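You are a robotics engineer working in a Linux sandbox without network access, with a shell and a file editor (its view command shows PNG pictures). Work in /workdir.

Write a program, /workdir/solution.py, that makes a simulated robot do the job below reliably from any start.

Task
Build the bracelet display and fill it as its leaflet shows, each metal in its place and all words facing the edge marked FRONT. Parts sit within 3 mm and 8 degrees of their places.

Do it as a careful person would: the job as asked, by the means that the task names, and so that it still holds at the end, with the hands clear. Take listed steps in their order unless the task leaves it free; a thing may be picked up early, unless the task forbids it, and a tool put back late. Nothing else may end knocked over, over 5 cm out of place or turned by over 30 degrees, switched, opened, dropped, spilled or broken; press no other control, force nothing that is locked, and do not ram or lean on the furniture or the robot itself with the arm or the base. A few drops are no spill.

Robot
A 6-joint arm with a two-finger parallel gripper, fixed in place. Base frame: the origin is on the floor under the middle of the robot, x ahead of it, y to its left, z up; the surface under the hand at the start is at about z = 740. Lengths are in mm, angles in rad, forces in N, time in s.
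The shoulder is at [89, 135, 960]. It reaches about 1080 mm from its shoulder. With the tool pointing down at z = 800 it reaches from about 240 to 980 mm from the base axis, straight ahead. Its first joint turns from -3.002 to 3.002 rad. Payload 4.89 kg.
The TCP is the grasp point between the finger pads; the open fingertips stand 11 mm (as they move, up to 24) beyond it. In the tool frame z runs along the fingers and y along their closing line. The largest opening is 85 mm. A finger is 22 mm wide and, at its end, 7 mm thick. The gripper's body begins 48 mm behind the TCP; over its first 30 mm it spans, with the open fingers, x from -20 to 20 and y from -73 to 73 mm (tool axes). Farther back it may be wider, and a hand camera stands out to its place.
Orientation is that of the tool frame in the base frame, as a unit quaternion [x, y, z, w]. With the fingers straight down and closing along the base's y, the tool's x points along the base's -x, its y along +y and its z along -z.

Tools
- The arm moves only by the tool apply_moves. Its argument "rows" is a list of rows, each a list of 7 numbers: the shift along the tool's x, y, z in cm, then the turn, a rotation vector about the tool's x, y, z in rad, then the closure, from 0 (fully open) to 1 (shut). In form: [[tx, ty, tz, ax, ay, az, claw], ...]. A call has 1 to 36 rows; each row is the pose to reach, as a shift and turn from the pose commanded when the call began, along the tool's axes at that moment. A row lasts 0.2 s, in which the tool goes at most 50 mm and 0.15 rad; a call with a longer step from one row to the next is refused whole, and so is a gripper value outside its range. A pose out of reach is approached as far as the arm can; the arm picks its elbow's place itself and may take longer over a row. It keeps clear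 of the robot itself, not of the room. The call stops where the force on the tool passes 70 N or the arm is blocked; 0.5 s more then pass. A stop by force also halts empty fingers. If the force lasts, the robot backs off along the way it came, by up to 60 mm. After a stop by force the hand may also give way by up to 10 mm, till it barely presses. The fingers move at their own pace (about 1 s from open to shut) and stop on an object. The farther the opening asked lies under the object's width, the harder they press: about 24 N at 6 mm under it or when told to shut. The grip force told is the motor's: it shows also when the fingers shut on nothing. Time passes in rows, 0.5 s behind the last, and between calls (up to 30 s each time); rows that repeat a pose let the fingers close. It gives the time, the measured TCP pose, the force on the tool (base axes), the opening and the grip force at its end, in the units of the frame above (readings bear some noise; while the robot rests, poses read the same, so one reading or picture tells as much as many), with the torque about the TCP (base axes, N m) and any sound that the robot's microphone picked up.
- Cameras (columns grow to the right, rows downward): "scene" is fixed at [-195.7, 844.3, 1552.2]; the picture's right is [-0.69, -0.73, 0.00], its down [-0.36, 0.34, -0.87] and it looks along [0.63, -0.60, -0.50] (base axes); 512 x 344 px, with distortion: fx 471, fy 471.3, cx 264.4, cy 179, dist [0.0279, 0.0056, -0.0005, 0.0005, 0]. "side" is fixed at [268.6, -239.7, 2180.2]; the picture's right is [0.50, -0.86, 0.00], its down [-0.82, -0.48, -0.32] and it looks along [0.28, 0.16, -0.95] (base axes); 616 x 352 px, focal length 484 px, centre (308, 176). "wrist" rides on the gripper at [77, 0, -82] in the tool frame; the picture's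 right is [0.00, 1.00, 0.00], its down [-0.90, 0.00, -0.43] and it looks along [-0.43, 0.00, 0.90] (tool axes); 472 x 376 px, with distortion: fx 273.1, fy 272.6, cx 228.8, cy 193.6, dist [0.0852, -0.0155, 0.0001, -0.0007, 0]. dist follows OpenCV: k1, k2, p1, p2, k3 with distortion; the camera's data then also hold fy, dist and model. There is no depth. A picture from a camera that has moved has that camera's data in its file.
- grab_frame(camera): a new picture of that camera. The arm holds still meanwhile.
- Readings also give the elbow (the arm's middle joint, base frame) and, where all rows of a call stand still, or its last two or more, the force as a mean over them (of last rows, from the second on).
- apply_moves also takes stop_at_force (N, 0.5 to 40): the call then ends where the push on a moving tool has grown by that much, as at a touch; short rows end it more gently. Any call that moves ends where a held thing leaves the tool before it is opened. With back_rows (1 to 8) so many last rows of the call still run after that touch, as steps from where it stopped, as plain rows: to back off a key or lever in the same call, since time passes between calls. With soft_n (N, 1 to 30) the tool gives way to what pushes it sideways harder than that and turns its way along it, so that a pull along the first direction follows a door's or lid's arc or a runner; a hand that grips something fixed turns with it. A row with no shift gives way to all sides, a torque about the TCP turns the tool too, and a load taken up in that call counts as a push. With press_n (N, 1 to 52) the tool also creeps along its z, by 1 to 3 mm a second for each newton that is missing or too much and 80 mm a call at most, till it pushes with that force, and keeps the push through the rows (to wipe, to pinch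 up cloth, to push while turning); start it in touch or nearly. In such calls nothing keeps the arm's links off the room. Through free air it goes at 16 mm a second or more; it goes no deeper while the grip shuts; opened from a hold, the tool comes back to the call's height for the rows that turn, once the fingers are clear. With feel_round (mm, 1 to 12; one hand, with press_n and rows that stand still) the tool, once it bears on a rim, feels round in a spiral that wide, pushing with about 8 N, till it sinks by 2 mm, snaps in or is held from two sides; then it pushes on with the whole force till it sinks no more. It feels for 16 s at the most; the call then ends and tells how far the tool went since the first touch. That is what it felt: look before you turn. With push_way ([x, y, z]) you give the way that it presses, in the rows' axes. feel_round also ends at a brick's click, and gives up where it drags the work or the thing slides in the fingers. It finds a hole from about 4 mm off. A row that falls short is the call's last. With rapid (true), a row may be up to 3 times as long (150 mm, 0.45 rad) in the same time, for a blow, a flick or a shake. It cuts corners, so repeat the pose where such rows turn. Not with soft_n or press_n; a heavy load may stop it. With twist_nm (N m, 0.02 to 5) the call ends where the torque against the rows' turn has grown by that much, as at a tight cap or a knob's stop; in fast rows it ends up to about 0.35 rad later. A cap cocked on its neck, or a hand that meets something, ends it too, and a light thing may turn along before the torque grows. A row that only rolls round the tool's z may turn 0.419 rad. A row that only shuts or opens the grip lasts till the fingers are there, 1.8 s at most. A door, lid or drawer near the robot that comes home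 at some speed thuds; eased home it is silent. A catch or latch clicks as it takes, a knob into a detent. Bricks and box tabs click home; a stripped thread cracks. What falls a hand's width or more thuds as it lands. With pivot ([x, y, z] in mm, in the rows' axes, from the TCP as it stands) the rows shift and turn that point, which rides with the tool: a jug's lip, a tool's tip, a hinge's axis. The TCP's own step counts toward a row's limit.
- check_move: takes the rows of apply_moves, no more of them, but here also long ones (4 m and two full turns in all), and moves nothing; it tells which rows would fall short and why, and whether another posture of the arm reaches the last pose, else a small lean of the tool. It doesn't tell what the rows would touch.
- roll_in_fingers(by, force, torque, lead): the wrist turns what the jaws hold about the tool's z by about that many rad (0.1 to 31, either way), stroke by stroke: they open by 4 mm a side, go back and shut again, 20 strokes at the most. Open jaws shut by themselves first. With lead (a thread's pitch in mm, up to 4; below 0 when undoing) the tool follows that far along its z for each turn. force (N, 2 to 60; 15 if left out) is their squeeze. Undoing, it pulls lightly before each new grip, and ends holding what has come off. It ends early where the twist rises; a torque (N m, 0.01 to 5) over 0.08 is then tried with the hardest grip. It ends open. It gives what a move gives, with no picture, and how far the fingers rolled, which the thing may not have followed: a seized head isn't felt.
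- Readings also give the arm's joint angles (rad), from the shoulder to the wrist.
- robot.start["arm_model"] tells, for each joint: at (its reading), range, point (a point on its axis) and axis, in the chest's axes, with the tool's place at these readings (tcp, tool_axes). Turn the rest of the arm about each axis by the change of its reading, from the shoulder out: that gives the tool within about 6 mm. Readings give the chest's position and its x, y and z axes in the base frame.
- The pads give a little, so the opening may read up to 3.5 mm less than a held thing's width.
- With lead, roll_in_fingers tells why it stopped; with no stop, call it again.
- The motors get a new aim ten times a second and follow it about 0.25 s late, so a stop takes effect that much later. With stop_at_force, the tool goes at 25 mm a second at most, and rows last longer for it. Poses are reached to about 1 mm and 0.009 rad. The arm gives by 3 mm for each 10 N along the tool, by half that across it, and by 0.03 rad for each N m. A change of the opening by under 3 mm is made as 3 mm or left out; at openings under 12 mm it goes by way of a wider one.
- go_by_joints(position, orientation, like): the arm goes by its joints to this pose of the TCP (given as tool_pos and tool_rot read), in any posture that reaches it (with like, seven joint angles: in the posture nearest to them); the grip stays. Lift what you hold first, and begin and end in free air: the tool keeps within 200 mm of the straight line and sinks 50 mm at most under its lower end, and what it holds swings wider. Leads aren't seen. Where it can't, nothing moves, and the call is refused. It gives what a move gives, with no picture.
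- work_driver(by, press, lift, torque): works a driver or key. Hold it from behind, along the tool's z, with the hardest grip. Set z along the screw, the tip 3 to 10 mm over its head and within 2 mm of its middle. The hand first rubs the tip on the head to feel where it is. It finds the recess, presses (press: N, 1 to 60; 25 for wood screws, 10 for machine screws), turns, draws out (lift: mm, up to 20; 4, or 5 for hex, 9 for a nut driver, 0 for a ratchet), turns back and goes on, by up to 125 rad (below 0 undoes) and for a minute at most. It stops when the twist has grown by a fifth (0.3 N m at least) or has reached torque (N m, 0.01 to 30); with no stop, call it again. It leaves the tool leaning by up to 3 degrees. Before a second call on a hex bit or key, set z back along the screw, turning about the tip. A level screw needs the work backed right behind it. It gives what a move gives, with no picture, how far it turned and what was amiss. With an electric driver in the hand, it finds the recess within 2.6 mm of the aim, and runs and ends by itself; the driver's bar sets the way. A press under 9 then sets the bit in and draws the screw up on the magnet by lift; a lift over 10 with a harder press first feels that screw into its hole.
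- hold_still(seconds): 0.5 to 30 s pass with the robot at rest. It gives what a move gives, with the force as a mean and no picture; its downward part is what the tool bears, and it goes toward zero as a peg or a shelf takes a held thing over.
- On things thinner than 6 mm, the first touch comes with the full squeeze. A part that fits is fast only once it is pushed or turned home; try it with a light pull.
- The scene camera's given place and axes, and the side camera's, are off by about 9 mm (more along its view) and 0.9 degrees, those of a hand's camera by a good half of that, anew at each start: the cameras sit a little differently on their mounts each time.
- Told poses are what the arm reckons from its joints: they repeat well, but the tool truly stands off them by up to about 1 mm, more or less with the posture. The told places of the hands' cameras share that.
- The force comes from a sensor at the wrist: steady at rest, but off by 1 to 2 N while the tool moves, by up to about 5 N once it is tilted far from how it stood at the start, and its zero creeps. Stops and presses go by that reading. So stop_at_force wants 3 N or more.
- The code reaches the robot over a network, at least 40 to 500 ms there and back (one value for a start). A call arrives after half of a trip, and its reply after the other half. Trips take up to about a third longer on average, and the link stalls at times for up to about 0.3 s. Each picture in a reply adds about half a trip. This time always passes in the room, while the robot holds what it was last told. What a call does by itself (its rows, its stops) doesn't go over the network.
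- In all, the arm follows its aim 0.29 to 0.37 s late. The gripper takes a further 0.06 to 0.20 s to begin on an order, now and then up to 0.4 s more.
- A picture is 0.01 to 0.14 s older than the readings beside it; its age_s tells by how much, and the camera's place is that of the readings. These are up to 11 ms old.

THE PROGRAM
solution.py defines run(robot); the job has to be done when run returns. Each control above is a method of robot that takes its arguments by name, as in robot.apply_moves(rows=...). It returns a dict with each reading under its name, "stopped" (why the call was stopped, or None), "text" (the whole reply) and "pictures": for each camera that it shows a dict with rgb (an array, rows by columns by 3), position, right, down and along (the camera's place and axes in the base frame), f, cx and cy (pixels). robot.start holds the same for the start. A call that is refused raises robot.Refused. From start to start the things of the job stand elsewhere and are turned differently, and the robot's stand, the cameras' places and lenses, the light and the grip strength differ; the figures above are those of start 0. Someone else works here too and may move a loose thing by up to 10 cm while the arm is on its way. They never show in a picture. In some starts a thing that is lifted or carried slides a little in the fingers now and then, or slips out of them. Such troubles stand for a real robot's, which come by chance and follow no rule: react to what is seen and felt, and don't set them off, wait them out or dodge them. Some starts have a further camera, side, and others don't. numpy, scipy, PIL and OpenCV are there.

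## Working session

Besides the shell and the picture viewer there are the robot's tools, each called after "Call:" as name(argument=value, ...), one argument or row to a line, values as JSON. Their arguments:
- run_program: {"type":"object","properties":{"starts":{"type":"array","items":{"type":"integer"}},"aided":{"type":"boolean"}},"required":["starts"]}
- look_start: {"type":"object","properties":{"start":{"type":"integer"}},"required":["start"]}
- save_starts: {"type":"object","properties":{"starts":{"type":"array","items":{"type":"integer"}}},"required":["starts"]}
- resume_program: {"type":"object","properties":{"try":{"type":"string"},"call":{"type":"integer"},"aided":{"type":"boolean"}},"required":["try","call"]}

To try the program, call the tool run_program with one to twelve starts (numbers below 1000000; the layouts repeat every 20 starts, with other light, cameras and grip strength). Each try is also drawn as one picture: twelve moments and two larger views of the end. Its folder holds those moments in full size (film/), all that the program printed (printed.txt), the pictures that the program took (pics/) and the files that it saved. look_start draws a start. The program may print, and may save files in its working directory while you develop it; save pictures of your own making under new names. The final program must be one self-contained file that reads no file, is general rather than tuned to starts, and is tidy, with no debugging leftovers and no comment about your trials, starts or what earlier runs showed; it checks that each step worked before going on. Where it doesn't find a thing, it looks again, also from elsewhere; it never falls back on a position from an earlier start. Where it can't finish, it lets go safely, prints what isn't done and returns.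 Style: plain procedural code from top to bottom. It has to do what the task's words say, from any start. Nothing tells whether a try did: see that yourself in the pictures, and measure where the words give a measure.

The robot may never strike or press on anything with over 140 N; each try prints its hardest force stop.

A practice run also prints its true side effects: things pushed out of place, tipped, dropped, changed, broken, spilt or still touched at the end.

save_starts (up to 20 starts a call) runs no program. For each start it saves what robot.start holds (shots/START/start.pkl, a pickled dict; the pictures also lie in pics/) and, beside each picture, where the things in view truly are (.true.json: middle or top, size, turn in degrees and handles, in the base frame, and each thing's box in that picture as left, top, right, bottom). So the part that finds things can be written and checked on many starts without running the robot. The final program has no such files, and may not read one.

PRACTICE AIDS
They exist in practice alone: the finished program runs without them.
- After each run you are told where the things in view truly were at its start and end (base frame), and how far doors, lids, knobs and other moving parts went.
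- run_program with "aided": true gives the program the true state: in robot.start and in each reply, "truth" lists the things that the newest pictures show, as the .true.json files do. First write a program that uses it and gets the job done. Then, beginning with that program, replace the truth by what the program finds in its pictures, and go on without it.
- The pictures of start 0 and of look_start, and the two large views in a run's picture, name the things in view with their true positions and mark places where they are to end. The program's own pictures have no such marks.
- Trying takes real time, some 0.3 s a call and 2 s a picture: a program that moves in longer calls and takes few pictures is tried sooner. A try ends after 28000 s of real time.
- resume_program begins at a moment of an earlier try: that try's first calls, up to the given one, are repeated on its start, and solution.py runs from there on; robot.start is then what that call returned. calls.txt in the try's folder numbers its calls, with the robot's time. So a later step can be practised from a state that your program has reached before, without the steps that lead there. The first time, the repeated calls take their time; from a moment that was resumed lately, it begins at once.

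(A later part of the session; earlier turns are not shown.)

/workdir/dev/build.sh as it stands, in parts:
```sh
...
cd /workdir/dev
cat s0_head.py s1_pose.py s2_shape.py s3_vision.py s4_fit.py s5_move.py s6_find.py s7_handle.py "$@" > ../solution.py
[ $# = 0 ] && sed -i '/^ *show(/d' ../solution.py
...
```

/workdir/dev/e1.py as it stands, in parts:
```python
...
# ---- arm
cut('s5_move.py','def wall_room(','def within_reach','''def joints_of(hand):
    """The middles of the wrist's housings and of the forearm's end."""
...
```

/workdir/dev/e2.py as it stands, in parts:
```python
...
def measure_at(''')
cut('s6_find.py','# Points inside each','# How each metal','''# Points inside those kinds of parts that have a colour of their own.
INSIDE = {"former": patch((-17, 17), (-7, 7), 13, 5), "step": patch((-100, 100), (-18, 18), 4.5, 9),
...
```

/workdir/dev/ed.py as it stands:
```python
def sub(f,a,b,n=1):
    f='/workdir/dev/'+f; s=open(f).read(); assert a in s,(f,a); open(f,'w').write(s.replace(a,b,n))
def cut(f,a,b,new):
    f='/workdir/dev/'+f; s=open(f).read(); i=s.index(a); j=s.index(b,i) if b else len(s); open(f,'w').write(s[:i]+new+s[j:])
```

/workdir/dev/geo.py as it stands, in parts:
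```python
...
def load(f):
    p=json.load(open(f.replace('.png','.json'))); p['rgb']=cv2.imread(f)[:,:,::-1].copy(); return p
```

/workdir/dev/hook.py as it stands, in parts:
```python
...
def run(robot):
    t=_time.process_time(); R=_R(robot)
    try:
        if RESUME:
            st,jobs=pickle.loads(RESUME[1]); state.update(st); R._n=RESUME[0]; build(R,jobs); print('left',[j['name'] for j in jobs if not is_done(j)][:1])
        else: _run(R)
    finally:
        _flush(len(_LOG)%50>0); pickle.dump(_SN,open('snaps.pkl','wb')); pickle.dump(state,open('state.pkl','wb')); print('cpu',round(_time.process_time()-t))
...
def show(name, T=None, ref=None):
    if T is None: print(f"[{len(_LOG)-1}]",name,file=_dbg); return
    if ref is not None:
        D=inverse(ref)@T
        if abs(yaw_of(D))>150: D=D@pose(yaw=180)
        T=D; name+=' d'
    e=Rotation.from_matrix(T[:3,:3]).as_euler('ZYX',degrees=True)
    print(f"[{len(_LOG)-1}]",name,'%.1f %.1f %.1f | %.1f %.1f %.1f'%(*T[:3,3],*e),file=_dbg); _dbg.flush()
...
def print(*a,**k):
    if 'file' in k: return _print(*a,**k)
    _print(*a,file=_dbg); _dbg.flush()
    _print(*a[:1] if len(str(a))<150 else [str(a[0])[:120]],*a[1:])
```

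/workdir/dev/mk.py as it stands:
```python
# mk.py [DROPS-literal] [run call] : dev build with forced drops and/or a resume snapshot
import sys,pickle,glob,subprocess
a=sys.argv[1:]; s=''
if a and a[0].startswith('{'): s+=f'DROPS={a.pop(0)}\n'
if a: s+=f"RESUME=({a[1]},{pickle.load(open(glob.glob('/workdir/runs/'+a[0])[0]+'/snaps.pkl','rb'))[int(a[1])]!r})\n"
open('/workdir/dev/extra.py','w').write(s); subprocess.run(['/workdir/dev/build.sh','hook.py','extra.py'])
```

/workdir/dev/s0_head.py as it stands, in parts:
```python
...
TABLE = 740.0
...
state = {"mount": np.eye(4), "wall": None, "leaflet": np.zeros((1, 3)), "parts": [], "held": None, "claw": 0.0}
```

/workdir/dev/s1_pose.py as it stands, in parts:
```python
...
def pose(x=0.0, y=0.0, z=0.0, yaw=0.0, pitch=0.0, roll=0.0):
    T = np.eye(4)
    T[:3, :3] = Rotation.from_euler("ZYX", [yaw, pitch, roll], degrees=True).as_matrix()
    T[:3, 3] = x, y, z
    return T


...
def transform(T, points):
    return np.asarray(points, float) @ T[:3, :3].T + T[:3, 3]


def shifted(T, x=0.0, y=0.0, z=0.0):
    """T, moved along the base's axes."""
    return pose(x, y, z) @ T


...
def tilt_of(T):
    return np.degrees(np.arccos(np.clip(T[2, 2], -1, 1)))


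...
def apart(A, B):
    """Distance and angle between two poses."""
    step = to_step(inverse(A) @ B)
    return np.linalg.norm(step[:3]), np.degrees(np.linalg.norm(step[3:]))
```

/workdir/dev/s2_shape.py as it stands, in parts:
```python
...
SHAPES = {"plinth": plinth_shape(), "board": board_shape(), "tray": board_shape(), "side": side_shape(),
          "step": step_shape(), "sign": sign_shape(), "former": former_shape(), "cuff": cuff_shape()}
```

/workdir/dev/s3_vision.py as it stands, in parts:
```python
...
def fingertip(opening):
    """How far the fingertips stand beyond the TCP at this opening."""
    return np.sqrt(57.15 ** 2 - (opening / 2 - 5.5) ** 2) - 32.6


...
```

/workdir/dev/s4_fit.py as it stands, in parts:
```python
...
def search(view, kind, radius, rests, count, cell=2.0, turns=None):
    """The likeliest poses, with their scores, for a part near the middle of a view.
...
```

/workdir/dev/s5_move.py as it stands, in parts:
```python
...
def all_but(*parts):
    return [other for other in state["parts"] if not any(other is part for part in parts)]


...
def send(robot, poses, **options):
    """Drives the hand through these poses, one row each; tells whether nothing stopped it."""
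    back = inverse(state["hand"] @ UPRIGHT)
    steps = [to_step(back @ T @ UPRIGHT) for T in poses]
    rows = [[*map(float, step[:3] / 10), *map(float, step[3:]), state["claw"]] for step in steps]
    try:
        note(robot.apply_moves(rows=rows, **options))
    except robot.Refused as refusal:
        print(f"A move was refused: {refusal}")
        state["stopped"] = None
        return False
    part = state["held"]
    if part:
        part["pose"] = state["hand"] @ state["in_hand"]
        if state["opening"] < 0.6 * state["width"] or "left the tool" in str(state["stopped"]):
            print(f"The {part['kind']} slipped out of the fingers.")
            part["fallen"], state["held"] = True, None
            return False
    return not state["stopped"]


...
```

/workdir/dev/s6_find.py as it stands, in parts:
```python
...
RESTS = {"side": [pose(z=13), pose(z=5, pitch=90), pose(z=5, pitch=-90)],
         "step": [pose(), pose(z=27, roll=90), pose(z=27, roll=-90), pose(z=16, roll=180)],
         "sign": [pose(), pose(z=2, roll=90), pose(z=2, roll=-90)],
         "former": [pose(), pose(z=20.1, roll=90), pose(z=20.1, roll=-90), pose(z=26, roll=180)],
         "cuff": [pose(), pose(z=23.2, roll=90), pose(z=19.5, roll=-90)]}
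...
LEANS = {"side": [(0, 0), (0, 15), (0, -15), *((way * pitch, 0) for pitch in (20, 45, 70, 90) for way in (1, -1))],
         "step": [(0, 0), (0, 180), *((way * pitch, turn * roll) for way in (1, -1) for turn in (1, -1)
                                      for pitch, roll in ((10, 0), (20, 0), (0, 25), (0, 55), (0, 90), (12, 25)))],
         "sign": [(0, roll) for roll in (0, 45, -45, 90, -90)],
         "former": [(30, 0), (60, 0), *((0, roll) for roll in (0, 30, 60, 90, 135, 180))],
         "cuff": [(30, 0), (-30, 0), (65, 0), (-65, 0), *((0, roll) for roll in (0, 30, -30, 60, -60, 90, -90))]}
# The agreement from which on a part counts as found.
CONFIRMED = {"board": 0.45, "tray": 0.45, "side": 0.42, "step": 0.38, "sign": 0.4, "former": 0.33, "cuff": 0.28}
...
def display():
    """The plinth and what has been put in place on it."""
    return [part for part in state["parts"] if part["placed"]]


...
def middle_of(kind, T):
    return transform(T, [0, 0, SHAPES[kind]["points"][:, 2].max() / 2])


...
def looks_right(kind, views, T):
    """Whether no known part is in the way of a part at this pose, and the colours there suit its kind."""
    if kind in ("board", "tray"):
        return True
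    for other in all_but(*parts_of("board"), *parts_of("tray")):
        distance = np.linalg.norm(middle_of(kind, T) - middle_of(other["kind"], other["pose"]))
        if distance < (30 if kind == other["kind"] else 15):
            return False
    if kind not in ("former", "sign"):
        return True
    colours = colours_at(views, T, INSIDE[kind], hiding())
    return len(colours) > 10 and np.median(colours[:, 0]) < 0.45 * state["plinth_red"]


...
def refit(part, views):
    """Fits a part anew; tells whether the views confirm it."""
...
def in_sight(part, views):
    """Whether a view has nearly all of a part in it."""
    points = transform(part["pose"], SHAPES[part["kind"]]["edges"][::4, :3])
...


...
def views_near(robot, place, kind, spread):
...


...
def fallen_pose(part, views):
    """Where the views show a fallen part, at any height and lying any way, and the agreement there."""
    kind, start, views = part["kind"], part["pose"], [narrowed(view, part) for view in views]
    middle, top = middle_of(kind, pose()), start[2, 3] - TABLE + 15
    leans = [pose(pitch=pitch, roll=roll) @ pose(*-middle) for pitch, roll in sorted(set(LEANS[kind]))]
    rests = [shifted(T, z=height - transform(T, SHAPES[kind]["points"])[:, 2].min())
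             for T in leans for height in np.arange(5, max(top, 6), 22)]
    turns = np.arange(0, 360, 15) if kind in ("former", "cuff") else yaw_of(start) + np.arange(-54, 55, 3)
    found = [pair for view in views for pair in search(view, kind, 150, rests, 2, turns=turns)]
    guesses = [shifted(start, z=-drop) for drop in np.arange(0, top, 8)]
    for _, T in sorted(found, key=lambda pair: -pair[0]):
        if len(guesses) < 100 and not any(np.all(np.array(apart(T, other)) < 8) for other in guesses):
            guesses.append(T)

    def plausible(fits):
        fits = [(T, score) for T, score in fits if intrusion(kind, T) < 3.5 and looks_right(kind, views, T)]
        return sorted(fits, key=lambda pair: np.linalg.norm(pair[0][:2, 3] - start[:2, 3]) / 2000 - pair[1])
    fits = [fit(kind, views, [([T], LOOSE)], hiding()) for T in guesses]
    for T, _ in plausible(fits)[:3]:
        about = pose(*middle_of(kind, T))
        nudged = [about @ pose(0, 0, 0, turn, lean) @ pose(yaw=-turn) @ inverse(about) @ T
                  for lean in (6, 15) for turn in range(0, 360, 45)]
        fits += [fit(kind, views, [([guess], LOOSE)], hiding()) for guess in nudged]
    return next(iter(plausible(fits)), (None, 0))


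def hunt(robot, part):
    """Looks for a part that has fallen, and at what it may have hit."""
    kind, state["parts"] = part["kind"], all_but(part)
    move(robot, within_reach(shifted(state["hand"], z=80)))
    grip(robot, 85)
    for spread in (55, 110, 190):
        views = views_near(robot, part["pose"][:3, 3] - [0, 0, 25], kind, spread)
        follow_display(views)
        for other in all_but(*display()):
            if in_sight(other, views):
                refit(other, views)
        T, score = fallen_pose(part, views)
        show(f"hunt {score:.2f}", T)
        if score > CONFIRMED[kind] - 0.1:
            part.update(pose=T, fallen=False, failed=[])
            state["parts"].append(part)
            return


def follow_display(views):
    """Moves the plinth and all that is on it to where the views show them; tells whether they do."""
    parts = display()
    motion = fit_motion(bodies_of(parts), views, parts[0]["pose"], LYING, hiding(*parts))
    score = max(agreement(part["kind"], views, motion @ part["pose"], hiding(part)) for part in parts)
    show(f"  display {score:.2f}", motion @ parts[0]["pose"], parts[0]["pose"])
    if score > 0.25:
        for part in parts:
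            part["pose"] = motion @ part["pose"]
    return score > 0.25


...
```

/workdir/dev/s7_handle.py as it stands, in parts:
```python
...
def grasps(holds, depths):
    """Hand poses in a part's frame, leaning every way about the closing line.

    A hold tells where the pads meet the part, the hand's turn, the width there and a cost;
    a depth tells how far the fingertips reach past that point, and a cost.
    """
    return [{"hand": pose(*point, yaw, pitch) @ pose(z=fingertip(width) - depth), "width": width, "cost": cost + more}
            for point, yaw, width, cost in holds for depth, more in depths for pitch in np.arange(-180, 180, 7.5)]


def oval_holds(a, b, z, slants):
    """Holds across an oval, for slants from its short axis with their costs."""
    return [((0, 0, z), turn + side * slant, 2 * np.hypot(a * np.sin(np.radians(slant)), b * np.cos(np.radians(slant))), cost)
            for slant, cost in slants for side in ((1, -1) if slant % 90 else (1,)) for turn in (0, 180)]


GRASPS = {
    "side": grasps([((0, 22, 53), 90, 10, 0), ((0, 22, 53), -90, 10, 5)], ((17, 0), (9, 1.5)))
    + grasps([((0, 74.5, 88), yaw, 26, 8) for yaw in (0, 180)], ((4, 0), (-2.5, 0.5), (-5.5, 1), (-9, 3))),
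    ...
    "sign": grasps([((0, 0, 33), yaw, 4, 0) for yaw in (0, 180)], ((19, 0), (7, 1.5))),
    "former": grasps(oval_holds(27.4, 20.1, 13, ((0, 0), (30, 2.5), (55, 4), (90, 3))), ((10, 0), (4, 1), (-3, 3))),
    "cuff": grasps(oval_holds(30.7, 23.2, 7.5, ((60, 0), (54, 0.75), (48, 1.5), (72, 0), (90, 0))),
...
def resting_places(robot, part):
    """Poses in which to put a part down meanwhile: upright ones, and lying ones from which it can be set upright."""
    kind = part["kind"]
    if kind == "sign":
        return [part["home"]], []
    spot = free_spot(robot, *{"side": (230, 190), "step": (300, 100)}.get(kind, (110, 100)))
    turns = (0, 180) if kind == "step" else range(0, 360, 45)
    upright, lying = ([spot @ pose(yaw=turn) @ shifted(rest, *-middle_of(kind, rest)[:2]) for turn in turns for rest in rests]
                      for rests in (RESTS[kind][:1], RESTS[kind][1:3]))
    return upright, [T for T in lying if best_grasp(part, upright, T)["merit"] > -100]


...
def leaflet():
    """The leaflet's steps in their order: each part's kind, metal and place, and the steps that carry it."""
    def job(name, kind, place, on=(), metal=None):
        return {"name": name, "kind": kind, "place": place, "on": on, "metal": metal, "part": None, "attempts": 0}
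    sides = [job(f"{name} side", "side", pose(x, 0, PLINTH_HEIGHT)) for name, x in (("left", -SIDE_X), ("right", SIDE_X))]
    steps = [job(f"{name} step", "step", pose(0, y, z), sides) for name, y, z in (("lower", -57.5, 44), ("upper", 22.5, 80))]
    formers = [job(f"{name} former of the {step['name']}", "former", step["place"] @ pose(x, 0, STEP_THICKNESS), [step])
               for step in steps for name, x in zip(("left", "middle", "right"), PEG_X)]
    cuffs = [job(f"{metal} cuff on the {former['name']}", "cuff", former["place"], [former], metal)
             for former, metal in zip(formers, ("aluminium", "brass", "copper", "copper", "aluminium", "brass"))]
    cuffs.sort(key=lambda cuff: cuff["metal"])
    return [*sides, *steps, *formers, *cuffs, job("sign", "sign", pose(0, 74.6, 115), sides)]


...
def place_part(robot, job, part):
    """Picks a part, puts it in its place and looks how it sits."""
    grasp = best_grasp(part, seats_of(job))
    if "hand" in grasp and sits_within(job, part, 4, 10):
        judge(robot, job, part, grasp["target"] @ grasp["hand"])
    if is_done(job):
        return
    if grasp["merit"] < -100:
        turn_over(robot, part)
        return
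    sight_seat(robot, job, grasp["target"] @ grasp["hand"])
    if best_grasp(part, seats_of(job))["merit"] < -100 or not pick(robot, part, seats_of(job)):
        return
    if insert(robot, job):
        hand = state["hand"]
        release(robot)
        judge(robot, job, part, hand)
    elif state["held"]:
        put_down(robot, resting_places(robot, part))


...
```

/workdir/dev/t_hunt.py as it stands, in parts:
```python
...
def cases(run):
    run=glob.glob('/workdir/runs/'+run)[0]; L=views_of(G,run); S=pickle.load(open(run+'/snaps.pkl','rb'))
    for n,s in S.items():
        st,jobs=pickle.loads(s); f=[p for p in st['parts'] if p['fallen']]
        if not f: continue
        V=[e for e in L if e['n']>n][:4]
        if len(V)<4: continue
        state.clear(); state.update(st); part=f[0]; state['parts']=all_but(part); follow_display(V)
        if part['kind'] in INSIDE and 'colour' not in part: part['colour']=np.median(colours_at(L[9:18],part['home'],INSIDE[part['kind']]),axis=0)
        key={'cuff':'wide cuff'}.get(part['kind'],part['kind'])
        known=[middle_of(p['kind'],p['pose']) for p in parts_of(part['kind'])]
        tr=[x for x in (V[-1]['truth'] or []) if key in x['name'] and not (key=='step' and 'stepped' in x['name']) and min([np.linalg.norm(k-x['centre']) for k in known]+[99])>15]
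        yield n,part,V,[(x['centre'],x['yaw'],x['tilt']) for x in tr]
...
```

```bash
cd /workdir/dev; N=60 python3 rep.py '017*' | cut -c1-170
```

```text
017_start0 Not done: right side; lower step; upper  cpu 370 | max mm 1.3 deg 0.5 | retries {'left side': 2, 'right side': 2}
     19 left side: display 0.70 d 2.8 0.6 0.1 | 0.0 0.0 -0.0
     24 left side: TEST drop side 771.3 28.4 793.9 | -155.6 -0.0 -0.2
     28 left side: display 0.48 d -2.5 0.1 0.0 | 0.0 0.0 0.0
     28 left side: hunt 0.56 772.2 30.8 770.9 | -156.3 0.1 0.2
     28 left side: truth near [772.  31. 828.]: {'centre': [770.0, 32.0, 822.0], 'yaw': -156.0, 'tilt': 0}
     34 left side: display 0.69 d 3.1 0.6 -0.1 | 0.0 -0.0 -0.0
     58 right side: TEST drop side 682.9 154.4 830.2 | -75.1 -0.3 -0.1
     62 right side: display 0.66 d -3.3 -0.5 0.1 | 0.4 0.0 0.0
     62 right side: hunt 0.26 929.1 87.2 828.5 | -93.0 -1.1 -2.6
     66 right side: hunt 0.24 923.5 87.7 849.2 | -88.3 3.4 4.7
     70 right side: hunt 0.41 1015.3 -164.4 850.2 | 70.4 -80.6 176.0
     70 right side: truth near [1038. -112.  841.]: {'centre': [778.0, 3.0, 809.0], 'yaw': -169.0, 'tilt': 0}
     83 right side: hunt 0.22 989.8 -138.1 789.6 | -118.9 -86.0 17.5
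     87 right side: hunt 0.20 1013.1 -164.6 786.5 | -9.4 -73.1 -102.3
     91 right side: hunt 0.23 1026.9 -173.5 796.9 | -95.5 13.6 25.2
     91 right side: truth near [1038. -112.  841.]: {'centre': [778.0, 3.0, 809.0], 'yaw': -169.0, 'tilt': 0}
017_start7 Not done: right side; lower step; upper  cpu 318 | max mm 1.5 deg 0.5 | retries {'left side': 2, 'right side': 2}
     24 left side: TEST drop side 353.8 562.8 795.4 | -37.3 0.0 -0.2
     28 left side: hunt 0.53 354.9 561.1 770.6 | -39.0 0.1 0.6
     28 left side: truth near [355. 561. 828.]: {'centre': [355.0, 560.0, 822.0], 'yaw': -39.0, 'tilt': 0}
     49 right side: TEST drop side 405.3 624.9 906.4 | 5.5 0.2 0.2
     53 right side: hunt 0.24 540.3 614.8 884.4 | 31.8 69.4 -12.4
     57 right side: hunt 0.23 491.6 704.2 800.2 | 30.2 59.6 -14.5
     61 right side: hunt 0.26 481.1 701.2 823.0 | 0.2 69.1 -41.9
     61 right side: truth near [406. 625. 964.]: {'centre': [359.0, 547.0, 809.0], 'yaw': -44.0, 'tilt': 0}
```

```bash
cd /workdir/dev; python3 ov.py 017_start0 59,60,61,62 .7 4 n; cp ../pics/a.png ../pics/b.png; python3 ov.py 017_start7 50,51,52,53 .7 4 n; python3 -c "
import cv2,numpy as np
cv2.imwrite('../pics/a.png',np.vstack([cv2.imread('../pics/b.png'),cv2.imread('../pics/a.png')]))"; sed -n 18,75p ../runs/017_start0/dbg.txt | cut -c1-110; grep -n "'stepped side'" /dev/null; python3 - <<'E'
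import pickle
for s,f,i in ((0,1,12),(7,1,3)):
    L=pickle.load(open(f'/workdir/runs/017_start{s}/log0{f}.pkl','rb')); print([t for t in L[i]['truth'] if 'side' in t['name']])
E
```

```text
[17] found step 0.49 648.8 318.3 758.1 | 82.4 -0.0 -0.0
[17] found step 0.45 568.9 329.1 758.1 | 82.2 -0.0 -0.0
[17] found sign 0.61 712.6 309.9 752.2 | 82.3 0.0 -0.0
[17]   metals br[ 0.49 -1.11] al[ 0.04 -0.1 ] al[ 0.04 -0.  ] co[ 1.02 -0.5 ] br[ 0.5  -1.01] co[ 0.78 -0.28]
[17] snap 61
[17] == left side 759.2 303.7 764.2 | -7.6 -0.0 -0.0
[19]   display 0.70 d 2.8 0.6 0.1 | 0.0 0.0 -0.0
[21]   refit side 0.61 d -0.4 2.9 -0.4 | -0.1 0.0 0.0
[21]   grasp merit 5.0 room 30.6 w 10 0.0 22.0 60.5 | 90.0 0.0 0.0
[22]   refit side 0.60 d -0.0 0.0 0.0 | -0.0 -0.0 0.0
[23]   hold 0.46 9.9 0.0 -0.3 0.0 | -0.1 -0.0 0.0
[24]   hold 0.42 9.9 0.0 -0.0 0.0 | -0.0 -0.0 0.0
[24] TEST drop side 771.3 28.4 793.9 | -155.6 -0.0 -0.2
[24] snap 92
[28]   display 0.48 d -2.5 0.1 0.0 | 0.0 0.0 0.0
[28]   refit former 0.80 d -0.1 0.3 1.0 | -1.7 0.5 -0.1
[28]   refit former 0.80 d 0.1 0.1 0.3 | -0.9 -0.0 -0.0
[28]   refit cuff 0.55 d 0.4 -0.3 -0.1 | -0.6 -0.0 0.0
[28] hunt 0.56 772.2 30.8 770.9 | -156.3 0.1 0.2
[28]   truth near [772.  31. 828.]: {'centre': [770.0, 32.0, 822.0], 'yaw': -156.0, 'tilt': 0}
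[32]   display 0.67 d -0.4 -0.2 -0.2 | -0.1 -0.0 -0.0
[32] snap 123
[32] == left side 772.2 30.8 770.9 | -156.3 0.1 0.2
[34]   display 0.69 d 3.1 0.6 -0.1 | 0.0 -0.0 -0.0
[36]   refit side 0.60 d 2.3 0.4 -0.4 | -0.1 -0.1 -0.2
[36]   grasp merit 5.0 room 50.0 w 10 0.0 22.0 60.5 | 90.0 0.0 0.0
[37]   refit side 0.60 d 0.2 -0.3 0.5 | 0.1 -0.0 -0.1
[38]   hold 0.48 9.9 0.0 -1.0 0.0 | -0.1 0.0 0.0
[39]   hold 0.49 9.9 0.0 -0.1 0.0 | -0.0 0.0 -0.0
[40]   hold 0.50 9.9 0.0 -0.1 0.0 | -0.0 0.0 -0.0
[40]   down 0 0 True slide -0.0 d -0.1 0.2 0.1 | 0.0 0.1 -0.0
[42]   display 0.45 d -0.7 -0.7 0.1 | 0.1 -0.0 0.0
[42]   refit side 0.65 d 0.0 0.5 -0.1 | -0.2 -0.0 0.0
[42]   placed True d 0.6 1.2 -0.1 | -0.3 0.0 -0.0
[42] snap 174
[48]   refit former 0.87 d 0.3 0.1 0.0 | 0.9 0.0 0.0
[48]   refit former 0.78 d 0.3 0.0 -0.0 | 0.8 -0.0 0.0
[48]   refit former 0.80 d 0.4 0.1 0.3 | 0.1 -0.0 -0.0
[48]   refit former 0.77 d 0.3 0.1 0.2 | -0.2 -0.0 -0.0
[48]   refit former 0.85 d 0.2 -0.4 0.1 | -1.0 -0.0 0.0
[48]   refit former 0.75 d 0.1 0.5 -0.0 | 0.3 -0.0 -0.0
[48]   refit cuff 0.46 d -0.1 0.0 -0.0 | -0.6 0.0 0.0
[48]   refit cuff 0.54 d -0.0 0.3 -0.0 | 0.4 -0.0 0.0
[48]   refit cuff 0.51 d -0.5 0.4 0.2 | 0.3 0.0 0.0
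[48]   refit cuff 0.52 d -0.5 0.0 -0.0 | -0.1 -0.0 0.0
[48]   refit cuff 0.48 d -0.5 0.1 -0.2 | 0.3 0.0 0.0
[48]   refit cuff 0.67 d -1.2 0.4 -0.0 | -5.6 0.0 0.0
[48]   metals br[ 0.49 -1.09] al[ 0.04 -0.08] al[ 0.04 -0.1 ] co[ 1.02 -0.49] br[ 0.52 -1.07] co[ 0.84 -0.38]
[51] found tray 0.56 677.2 -56.7 739.8 | 99.7 -0.8 1.5
[51] found side 0.55 802.0 294.9 765.9 | -9.1 -0.8 -1.1
[51]   refit step 0.50 d -0.2 -1.4 1.7 | -0.4 0.3 0.2
[51]   refit step 0.44 d -0.0 -2.9 0.4 | 0.0 0.0 0.0
[51]   refit sign 0.68 d 2.2 3.0 -0.2 | -0.4 0.0 -0.0
[51]   metals br[ 0.49 -1.09] al[ 0.04 -0.08] al[ 0.04 -0.1 ] co[ 1.02 -0.49] br[ 0.52 -1.07] co[ 0.84 -0.38]
[51] snap 198
[51] == right side 802.0 294.9 765.9 | -9.1 -0.8 -1.1
[53]   display 0.75 d 0.4 0.0 -0.0 | -0.1 0.0 -0.0
[55]   refit side 0.66 d 1.0 3.7 -2.0 | 0.9 0.8 1.0
[{'name': 'stepped side', 'centre': [778.0, 3.0, 809.0], 'size': [10.0, 175.0, 129.0], 'yaw': -169.0, 'tilt': 0, 'foot_top_z': [745.0, 874.0]}, {'name': 'stepped side', 'centre': [846.0, 117.0, 747.0], 'size': [10.0, 175.0, 129.0], 'yaw': 172.0, 'tilt': 95, 'foot_top_z': [732.0, 763.0]}]
[{'name': 'stepped side', 'centre': [359.0, 547.0, 809.0], 'size': [10.0, 175.0, 129.0], 'yaw': -44.0, 'tilt': 0, 'foot_top_z': [745.0, 874.0]}, {'name': 'stepped side', 'centre': [492.0, 686.0, 750.0], 'size': [10.0, 175.0, 129.0], 'yaw': 88.0, 'tilt': 86, 'foot_top_z': [739.0, 761.0]}]
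```

View /workdir/pics/a.png

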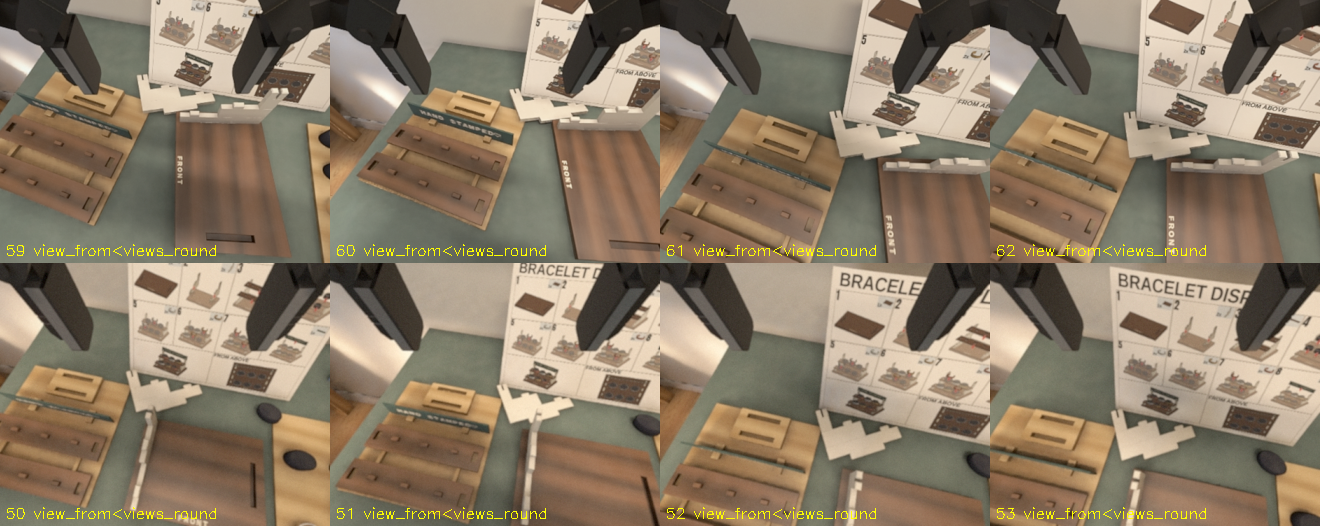

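```bash
cd /workdir/dev; cat > e3.py <<'E'
from ed import *
cut('s6_find.py','    middle, top = middle_of(kind, pose())','    guesses = [shifted(start','''    middle, top = middle_of(kind, pose()), start[2, 3] - TABLE + 15
    leans = [pose(pitch=pitch, roll=roll) @ pose(*-middle) for pitch, roll in sorted(set(LEANS[kind]))]
    rests = [shifted(T, z=height - transform(T, SHAPES[kind]["points"])[:, 2].min())
             for T in leans for height in np.arange(4, np.clip(top, 5, 30 if kind == "side" else 125), 22)]
    found = [pair for view in views[::2] for pair in search(view, kind, 220, rests, 2, 3.0, range(0, *FALLEN_TURNS[kind]))]
''')
sub('s6_find.py','# The agreement from which','''# Up to which turn, and in which steps.
FALLEN_TURNS = {"side": (360, 4), "step": (180, 3), "sign": (360, 3), "former": (360, 15), "cuff": (360, 15)}
# The agreement from which''')
sub('s6_find.py','''    if kind in ("board", "tray"):
        return True
''','''    if kind in ("board", "tray"):
        return apart(T, display()[0]["pose"])[0] > 200
''')
sub('s7_handle.py','''    return [{"hand": pose(*point, yaw, pitch) @ pose(z=fingertip(width) - depth), "width": width, "cost": cost + more}
            for point, yaw, width, cost in holds''','''    return [{"hand": hold @ pose(pitch=pitch) @ pose(z=fingertip(width) - depth), "width": width, "cost": cost + more}
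            for hold, width, cost in holds''')
sub('s7_handle.py',"A hold tells where the pads meet the part, the hand's turn, the width there and a cost;","A hold is a pose between the pads, with y along the closing line, the part's width there and a cost;")
sub('s7_handle.py','return [((0, 0, z), turn + side * slant, 2 *','return [(pose(0, 0, z, turn + side * slant), 2 *')
cut('s7_handle.py','    "side": grasps(','    "former": grasps','''    "side": grasps([(pose(0, 22, 53, 90), 10, 0), (pose(0, 22, 53, -90), 10, 5)], ((17, 0), (9, 1.5)))
    + grasps([(pose(0, 74.5, 88, yaw), 26, 8) for yaw in (0, 180)], ((4, 0), (-2.5, 0.5), (-5.5, 1), (-9, 3)))
    + grasps([(pose(0, y, z, roll=roll), width, cost) for roll in (90, -90)
              for y, z, width, cost in ((-3, 24.6, 75.2, 7), (-27, 6.5, 38.9, 7), (-57.5, 16.8, 33.6, 9))], ((4, 0), (1, 2))),
    "step": grasps([(pose(x, 0, 4.5, yaw), 54, abs(x) / 12) for x in (0, -34, 34, -68, 68) for yaw in (0, 180)],
                   ((11, 0), (3.5, 1.5), (1.5, 3))),
    "sign": grasps([(pose(0, 0, 33, yaw), 4, 0) for yaw in (0, 180)], ((19, 0), (7, 1.5))),
''')
sub('s7_handle.py','return [*sides, *steps,','return [*reversed(sides), *steps,')
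E
python3 e3.py; python3 t_hunt.py 017_start0 017_start7 016_start5
```

```text
017_start0 92 25 side 0.56 772.2 30.8 770.9 | -156.3 0.1 0.2 mid [772.  31. 828.] truth [([770.0, 32.0, 822.0], -156.0, 0), ([802.0, 297.0, 815.0], -8.0, 0)] 27s
017_start0 229 59 side 0.63 800.6 95.0 752.1 | 172.0 83.2 148.3 mid [853. 118. 746.] truth [([846.0, 117.0, 747.0], 172.0, 95)] 28s
017_start0 297 80 side 0.33 946.0 -134.7 766.1 | -6.0 78.0 -95.8 mid [946. -77. 765.] truth [([846.0, 117.0, 747.0], 172.0, 95)] 29s
017_start7 91 25 side 0.53 354.9 561.1 770.6 | -39.0 0.1 0.6 mid [355. 561. 828.] truth [([355.0, 560.0, 822.0], -39.0, 0)] 27s
017_start7 203 50 side 0.69 478.7 636.3 746.4 | 98.2 86.3 23.7 mid [494. 692. 750.] truth [([492.0, 686.0, 750.0], 88.0, 86)] 27s
016_start5 91 25 side 0.19 397.1 570.2 772.4 | -36.2 -0.8 0.4 mid [396. 570. 830.] truth [([388.0, 558.0, 822.0], -35.0, 0)] 27s
```

```bash
cd /workdir/dev; cat > e4.py <<'E'
from ed import *
sub('s6_find.py','for view in views[::2] for pair','for view in views for pair')
sub('s6_find.py','kind, start, views = part["kind"], part["pose"],','kind, start, views = part["kind"], part["last_held"],')
cut('s6_find.py','    for spread in (55, 110, 190):','def follow_display','''    best = None, CONFIRMED[kind] - 0.1
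    for spread in (60, 120, 190):
        views = views_near(robot, part["last_held"][:3, 3] - [0, 0, 25], kind, spread)
        follow_display(views)
        for other in all_but(*display()):
            if in_sight(other, views):
                refit(other, views)
        best = max(best, fallen_pose(part, views), key=lambda pair: pair[1])
        show(f"hunt {best[1]:.2f}", best[0])
        if best[1] > CONFIRMED[kind] + 0.06:
            break
    if best[0] is not None:
        part.update(pose=best[0], fallen=False, failed=[])
        state["parts"].append(part)


''')
sub('s5_move.py','part["pose"] = state["hand"] @ state["in_hand"]','part["pose"] = part["last_held"] = state["hand"] @ state["in_hand"]')
sub('t_hunt.py',"part=f[0];","part=f[0]; part.setdefault('last_held',part['pose']);")
sub('hook.py',"state.update(st); R._n","state.update(st); [p.setdefault('last_held',p['pose']) for p in state['parts']]; R._n")
E
python3 e4.py; python3 t_hunt.py 016_start5; python3 mk.py '{2:[0.8],3:[0.85]}' 017_start0 229
```

```text
016_start5 91 25 side 0.19 397.1 570.2 772.4 | -36.2 -0.8 0.4 mid [396. 570. 830.] truth [([388.0, 558.0, 822.0], -35.0, 0)] 33s
1668 ../solution.py
```

Call:
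resume_program(
  try="017_start0",
  call=229,
  aided=true,
)

```text
start 0: the program ran to its end; ended at 1329 s after 641 calls; force stops 0; side effects: none; picture: runs/018_start0/film.png
truly, at the start (base frame, mm): display plinth middle [667.0, -17.0, 749.0], turned -169.0 degrees; stepped side middle [758.0, 305.0, 815.0], turned -8.0 degrees; cuff former middle [715.0, -235.0, 761.0], turned -90.0 degrees; aluminium wide cuff middle [573.0, -235.0, 755.0], turned -90.0 degrees; stepped side middle [799.0, 299.0, 815.0], turned -8.0 degrees; cuff former middle [715.0, -325.0, 761.0], turned -90.0 degrees; brass wide cuff middle [563.0, -359.0, 755.0], turned -123.0 degrees; cuff former middle [720.0, -432.0, 761.0], turned 9.0 degrees; cuff former middle [813.0, -447.0, 761.0], turned -25.0 degrees; display step middle [647.0, 319.0, 766.0], turned -98.0 degrees; cuff former middle [785.0, -235.0, 761.0], turned -90.0 degrees; copper wide cuff middle [643.0, -415.0, 755.0], turned -90.0 degrees; display step middle [567.0, 330.0, 766.0], turned -98.0 degrees; cuff former middle [785.0, -325.0, 761.0], turned -90.0 degrees; aluminium wide cuff middle [643.0, -235.0, 755.0], turned -90.0 degrees; brass wide cuff middle [643.0, -325.0, 755.0], turned -90.0 degrees
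truly, at the end (base frame, mm): display plinth middle [667.0, -17.0, 749.0], turned -169.0 degrees; stepped side middle [778.0, 3.0, 809.0], turned -169.0 degrees; cuff former middle [715.0, -235.0, 761.0], turned -90.0 degrees; aluminium wide cuff middle [573.0, -235.0, 755.0], turned -90.0 degrees; stepped side middle [556.0, -39.0, 809.0], turned -169.0 degrees; cuff former middle [715.0, -325.0, 761.0], turned -90.0 degrees; brass wide cuff middle [563.0, -359.0, 755.0], turned -123.0 degrees; cuff former middle [720.0, -432.0, 761.0], turned 9.0 degrees; cuff former middle [813.0, -447.0, 761.0], turned -25.0 degrees; display step middle [650.0, 319.0, 766.0], turned -98.0 degrees; cuff former middle [785.0, -235.0, 761.0], turned -90.0 degrees; copper wide cuff middle [643.0, -415.0, 755.0], turned -90.0 degrees; display step middle [629.0, 120.0, 762.0], turned -157.0 degrees; cuff former middle [785.0, -325.0, 761.0], turned -90.0 degrees; aluminium wide cuff middle [643.0, -235.0, 755.0], turned -90.0 degrees; brass wide cuff middle [643.0, -325.0, 755.0], turned -90.0 degrees
left ['lower step']
cpu 137
```

```bash
cd /workdir/dev; ls ../runs | tail -2; N=60 python3 rep.py '018*' | cut -c1-170
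```

```text
017_start7
018_start0
018_start0 left ['lower step'] cpu 137 | max mm 1.1 deg 0.6 | retries {'right side': 4, 'lower': 12}
     3 : display 0.67 d -3.2 -0.7 -0.0 | 0.3 -0.0 0.0
     3 : hunt 0.62 800.8 95.2 751.5 | 173.1 83.4 149.6
     3 : truth near [853. 118. 746.]: {'centre': [846.0, 117.0, 747.0], 'yaw': 172.0, 'tilt': 95}
     11 right side: missed: opening 39.7 for 26.0, stopped in row 3: the force on the tool changed by as much as was asked; the commanded pose now lie
     28 right side: display 0.62 d 5.7 -2.2 0.0 | -0.0 -0.0 -0.0
     34 right side: down 0 0 True slide 0.0 d 11.6 -0.2 8.8 | -0.1 -0.3 -0.2
     35 right side: down 0 0 True slide -0.2 d 11.2 0.9 9.1 | 0.2 -0.3 -0.2
     37 right side: display 0.24 d -0.6 0.7 0.0 | -0.4 -0.0 0.0
     41 right side: display 0.66 d -4.0 -0.1 -0.1 | 0.3 -0.0 0.0
     42 right side: down 0 0 True slide -0.2 d 12.0 0.9 9.0 | 0.2 0.2 -0.1
     43 right side: down 1.2 0 True slide -0.2 d 12.1 0.3 8.0 | 0.2 -0.1 -0.1
     44 right side: down -1.2 0 True slide -0.2 d 10.6 0.1 10.2 | 0.2 -0.6 -0.0
     45 right side: down 0 1.1 True slide -0.2 d 11.2 1.3 9.4 | 0.3 -0.1 0.1
     46 right side: down 0 -1.1 True slide -0.2 d 11.7 -0.8 9.0 | 0.2 -0.2 0.1
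     47 right side: down 2.4 0 True slide -0.2 d 12.9 -0.2 7.2 | 0.0 -0.3 -0.2
     48 right side: down -2.4 0 True slide -0.2 d 10.4 -0.6 10.6 | 0.2 0.1 0.1
     49 right side: down 0 2.2 True slide -0.2 d 11.6 2.7 8.9 | -0.1 -0.4 -0.2
     50 right side: down 0 -2.2 True slide -0.2 d 11.5 -1.8 8.8 | 0.0 -0.2 -0.2
     51 right side: down 0 0 True slide -0.2 d 11.9 0.2 9.0 | 0.4 0.2 0.0
     59 right side: display 0.72 d 2.8 0.2 -0.0 | -0.4 0.0 -0.0
     69 lower: display 0.24 d 1.9 -0.7 0.0 | 0.0 0.0 -0.0
     78 lower: TEST drop step 638.0 110.8 817.3 | 28.9 0.1 -0.1
     82 lower: hunt 0.55 631.9 119.4 761.2 | 23.5 1.1 172.5
     82 lower: truth near [632. 118. 753.]: {'centre': [629.0, 120.0, 762.0], 'yaw': -157.0, 'tilt': 6}
```

```bash
cd /workdir/dev; sed -n '/look 9$/,/look 12$/p' ../runs/018_start0/trace.txt | cut -c1-170; sed -n 1,48p ../runs/018_start0/dbg.txt | grep -E "==|grasp|missed|hold|down|refit side" | cut -c1-190; python3 ov.py 018_start0 10,11,23,34 .8 4
```

```text
268 look 9
269 move<travel<view_from<sight 4  493.6 [859.4, 150.2, 892.9] [0.0, -0.7, 0.3] 85.1 0.1  
270 travel<view_from<sight<pick 6  495.7 [903.7, 262.0, 891.4] [-0.1, -1.2, 0.1] 85.1 0.0  
271 move<travel<view_from<sight 1  496.7 [904.0, 260.8, 892.6] [0.0, -0.5, 0.6] 85.1 0.0  
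272 look 10
273 grip<pick<turn_over<place_part 1  499.5 [904.0, 260.8, 892.4] [0.2, -0.7, 0.6] 39.7 0.1  
274 move<travel<view_from<pick 1  500.4 [904.0, 260.8, 892.4] [-0.1, -0.6, 0.7] 39.7 0.1  
275 travel<view_from<pick<turn_over 4  501.9 [851.7, 196.3, 892.5] [-0.3, -1.0, 0.4] 39.7 0.0  
276 move<travel<view_from<pick 6  503.8 [850.6, 196.9, 792.4] [0.2, -1.1, 0.9] 39.7 0.0  
277 look 11
278 move<settle<pick<turn_over 1  505.0 [851.3, 196.1, 786.5] [-1.1, -0.7, 3.0] 39.7 0.1  
279 move<settle<pick<turn_over 1  505.9 [851.0, 197.2, 784.6] [-0.9, -1.2, 2.4] 39.7 0.2  
280 move<settle<pick<turn_over 1  506.8 [851.4, 196.7, 784.3] [-0.4, -0.7, 1.0] 39.7 0.0  
281 creep<pick<turn_over<place_part 3 5 508.1 [851.1, 196.3, 782.2] [-0.1, -0.7, 0.7] 39.7 0.1 stopped in row 3: the force on the tool changed by 
282 grip<pick<turn_over<place_part 1  509.0 [851.5, 196.2, 782.3] [-0.1, -0.5, 0.5] 39.7 0.1  
283 move<pick<turn_over<place_part 2  510.1 [851.5, 196.3, 793.7] [0.1, -0.9, 0.0] 39.7 0.0  
284 grip<work_on<work_on<build 1  511.7 [851.5, 196.3, 793.6] [0.2, -0.8, 0.0] 85.1 0.1  
285 move<travel<view_from<views_round 2  512.8 [851.1, 196.2, 825.0] [0.5, -0.6, 0.7] 85.1 0.1  
286 travel<view_from<views_round<views_near 13  516.1 [743.0, 28.6, 1007.8] [0.3, -1.0, 0.6] 85.1 0.0  
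287 move<travel<view_from<views_round 1  517.0 [743.7, 28.3, 1007.5] [0.5, -0.6, 0.5] 85.1 0.0  
288 look 12
[7]   refit side 0.63 d -0.3 -0.1 -0.2 | -0.2 0.0 0.0
[7] == right side 800.8 95.2 751.5 | 173.1 83.4 149.6
[10]   refit side 0.59 d -1.0 0.3 0.3 | 0.1 -0.2 -0.2
[10]   grasp merit -7.2 room 3.6 w 26 -29.3 74.5 84.1 | 180.0 -82.5 180.0
[11]   refit side 0.61 d -0.1 -0.1 0.1 | 0.1 0.1 0.0
[11]   missed: opening 39.7 for 26.0, stopped in row 3: the force on the tool changed by as much as was asked; the commanded pose now lies on the row's line, as far along as the tool got d -
[15]   refit side 0.67 d 0.6 -0.4 -0.6 | -0.0 0.2 0.0
[15] == right side 800.8 95.0 752.0 | 172.2 83.3 148.5
[18]   refit side 0.59 d -0.8 0.6 0.9 | -0.3 -0.4 0.1
[18]   grasp merit -9.5 room 5.6 w 26 -24.5 74.5 77.8 | 180.0 -67.5 180.0
[19]   refit side 0.60 d -0.2 -0.1 -0.2 | 0.0 0.2 -0.1
[20]   hold 0.40 25.9 0.0 -0.8 -0.0 | -0.2 0.0 -0.0
[21]   hold 0.40 25.9 0.0 -0.1 -0.0 | -0.1 -0.0 -0.0
[22]   hold 0.45 25.9 0.0 -0.2 0.0 | -0.1 0.0 -0.0
[22]   down 0 0 True slide 0.0 d 0.3 0.4 0.9 | -0.3 0.0 -0.2
[26]   refit side 0.66 d 0.9 1.0 0.2 | -0.2 0.2 -0.0
[26] == right side 383.9 -102.2 745.2 | -170.4 89.6 -125.5
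[30]   refit side 0.52 d 2.0 -1.1 -0.3 | 0.2 -0.7 -0.1
[30]   grasp merit -17.9 room 4.7 w 26 -23.4 74.5 106.0 | 0.0 -52.5 0.0
[31]   refit side 0.53 d 0.0 0.0 0.0 | 0.0 0.0 0.0
[32]   hold 0.49 25.9 -0.0 -0.9 0.0 | -0.1 -0.0 -0.0
[33]   hold 0.56 25.9 0.0 -0.1 0.0 | -0.1 -0.0 0.0
[34]   hold 0.57 25.9 0.0 -0.1 -0.0 | -0.0 -0.0 0.0
[34]   down 0 0 True slide 0.0 d 11.6 -0.2 8.8 | -0.1 -0.3 -0.2
[35]   hold 0.56 25.9 0.0 -0.3 0.0 | 0.1 -0.0 -0.0
[35]   down 0 0 True slide -0.2 d 11.2 0.9 9.1 | 0.2 -0.3 -0.2
[42]   hold 0.57 25.9 0.0 -0.3 0.0 | 0.2 -0.0 -0.0
[42]   down 0 0 True slide -0.2 d 12.0 0.9 9.0 | 0.2 0.2 -0.1
[43]   hold 0.56 25.9 0.0 -0.3 0.0 | 0.2 -0.0 -0.0
```

View /workdir/pics/a.png

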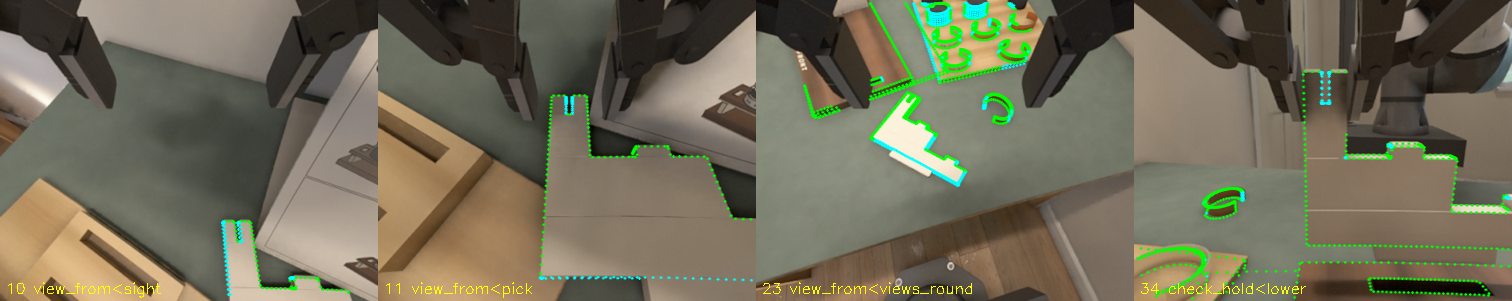

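```bash
cd /workdir/dev; cat > e5.py <<'E'
from ed import *
sub('s6_find.py','"step": [(0, 0), (0, 180), *(','"step": [(0, 0), *(')
sub('s6_find.py','''"step": [pose(), pose(z=27, roll=90), pose(z=27, roll=-90), pose(z=16, roll=180)],
         "sign": [pose(), pose(z=2, roll=90), pose(z=2, roll=-90)],''','''"step": [pose()],''')
sub('s6_find.py','pose(z=20.1, roll=-90), pose(z=26, roll=180)]','pose(z=20.1, roll=-90)]')
sub('s7_handle.py','RESTS[kind][1:3]','RESTS[kind][1:]')
sub('s7_handle.py','    if grasp["merit"] < -100:\n        turn_over','    if grasp["merit"] < -100 or (tilt_of(part["pose"]) > 30 and job["kind"] != "sign"):\n        turn_over')
E
python3 e5.py; python3 mk.py '{2:[0.8],3:[0.85],4:[0.75],5:[0.95],6:[0.5],7:[0.9],8:[0.9],9:[0.7],10:[0.8],11:[0.95],12:[0.9],13:[0.7],14:[0.4],15:[0.85]}'
```

```text
1666 ../solution.py
```

Call:
run_program(
  starts=[7,10],
  aided=true,
)

```text
start 7: the program ran to its end; ended at 897 s after 552 calls; force stops 0; side effects: none; picture: runs/019_start7/film.png
truly, at the start (base frame, mm): display plinth middle [441.0, 469.0, 749.0], turned -44.0 degrees; stepped side middle [282.0, 790.0, 815.0], turned 44.0 degrees; cuff former middle [636.0, 375.0, 761.0], turned -45.0 degrees; aluminium wide cuff middle [464.0, 177.0, 747.0], turned 15.0 degrees; stepped side middle [312.0, 819.0, 815.0], turned 44.0 degrees; cuff former middle [700.0, 311.0, 761.0], turned -45.0 degrees; brass wide cuff middle [391.0, 256.0, 747.0], turned 22.0 degrees; cuff former middle [810.0, 213.0, 758.0], turned 93.0 degrees; cuff former middle [859.0, 315.0, 759.0], turned 86.0 degrees; display step middle [202.0, 712.0, 766.0], turned -46.0 degrees; cuff former middle [662.0, 483.0, 758.0], turned -79.0 degrees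; copper wide cuff middle [713.0, 197.0, 755.0], turned -45.0 degrees; display step middle [144.0, 656.0, 766.0], turned -46.0 degrees; cuff former middle [783.0, 356.0, 761.0], turned -59.0 degrees; aluminium wide cuff middle [541.0, 280.0, 755.0], turned 176.0 degrees; brass wide cuff middle [649.0, 260.0, 755.0], turned -45.0 degrees
truly, at the end (base frame, mm): display plinth middle [441.0, 469.0, 749.0], turned -44.0 degrees; stepped side middle [523.0, 391.0, 809.0], turned -44.0 degrees; cuff former middle [636.0, 375.0, 761.0], turned -45.0 degrees; aluminium wide cuff middle [464.0, 177.0, 747.0], turned 15.0 degrees; stepped side middle [359.0, 547.0, 809.0], turned -44.0 degrees; cuff former middle [700.0, 311.0, 761.0], turned -45.0 degrees; brass wide cuff middle [391.0, 256.0, 747.0], turned 22.0 degrees; cuff former middle [810.0, 213.0, 758.0], turned 93.0 degrees; cuff former middle [859.0, 315.0, 759.0], turned 86.0 degrees; display step middle [202.0, 712.0, 766.0], turned -46.0 degrees; cuff former middle [662.0, 483.0, 758.0], turned -79.0 degrees; copper wide cuff middle [713.0, 197.0, 755.0], turned -45.0 degrees; display step middle [338.0, 420.0, 759.0], turned 177.0 degrees; cuff former middle [783.0, 356.0, 761.0], turned -59.0 degrees; aluminium wide cuff middle [541.0, 280.0, 755.0], turned 176.0 degrees; brass wide cuff middle [649.0, 260.0, 755.0], turned -45.0 degrees
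Not done: lower step; upper step; left former of the lower step; middle former of the lower step; right former of the lo
cpu 190

start 10: the program ran to its end; ended at 1071 s after 665 calls; force stops 0; side effects: none; picture: runs/019_start10/film.png
truly, at the start (base frame, mm): display plinth middle [470.0, 433.0, 749.0], turned -42.0 degrees; stepped side middle [316.0, 765.0, 815.0], turned 54.0 degrees; cuff former middle [672.0, 339.0, 761.0], turned -45.0 degrees; aluminium wide cuff middle [529.0, 132.0, 747.0], turned -101.0 degrees; stepped side middle [341.0, 799.0, 815.0], turned 54.0 degrees; cuff former middle [718.0, 277.0, 761.0], turned -56.0 degrees; brass wide cuff middle [611.0, 28.0, 747.0], turned 148.0 degrees; cuff former middle [829.0, 181.0, 761.0], turned -25.0 degrees; cuff former middle [893.0, 264.0, 761.0], turned 19.0 degrees; display step middle [250.0, 674.0, 766.0], turned -36.0 degrees; cuff former middle [758.0, 390.0, 761.0], turned 121.0 degrees; copper wide cuff middle [748.0, 161.0, 755.0], turned -45.0 degrees; display step middle [203.0, 610.0, 766.0], turned -36.0 degrees; cuff former middle [818.0, 305.0, 761.0], turned -48.0 degrees; aluminium wide cuff middle [591.0, 261.0, 755.0], turned 173.0 degrees; brass wide cuff middle [684.0, 225.0, 755.0], turned -45.0 degrees
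truly, at the end (base frame, mm): display plinth middle [470.0, 433.0, 749.0], turned -42.0 degrees; stepped side middle [386.0, 509.0, 809.0], turned -42.0 degrees; cuff former middle [672.0, 339.0, 761.0], turned -45.0 degrees; aluminium wide cuff middle [529.0, 132.0, 747.0], turned -101.0 degrees; stepped side middle [553.0, 357.0, 809.0], turned -42.0 degrees; cuff former middle [718.0, 277.0, 761.0], turned -56.0 degrees; brass wide cuff middle [611.0, 28.0, 747.0], turned 148.0 degrees; cuff former middle [829.0, 181.0, 761.0], turned -25.0 degrees; cuff former middle [893.0, 264.0, 761.0], turned 19.0 degrees; display step middle [250.0, 674.0, 766.0], turned -36.0 degrees; cuff former middle [758.0, 390.0, 761.0], turned 121.0 degrees; copper wide cuff middle [748.0, 161.0, 755.0], turned -45.0 degrees; display step middle [431.0, 390.0, 784.0], turned -42.0 degrees; cuff former middle [818.0, 305.0, 761.0], turned -48.0 degrees; aluminium wide cuff middle [591.0, 261.0, 755.0], turned 173.0 degrees; brass wide cuff middle [684.0, 225.0, 755.0], turned -45.0 degrees
Not done: lower step; upper step; left former of the lower step; middle former of the lower step; right former of the lo
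cpu 192
```

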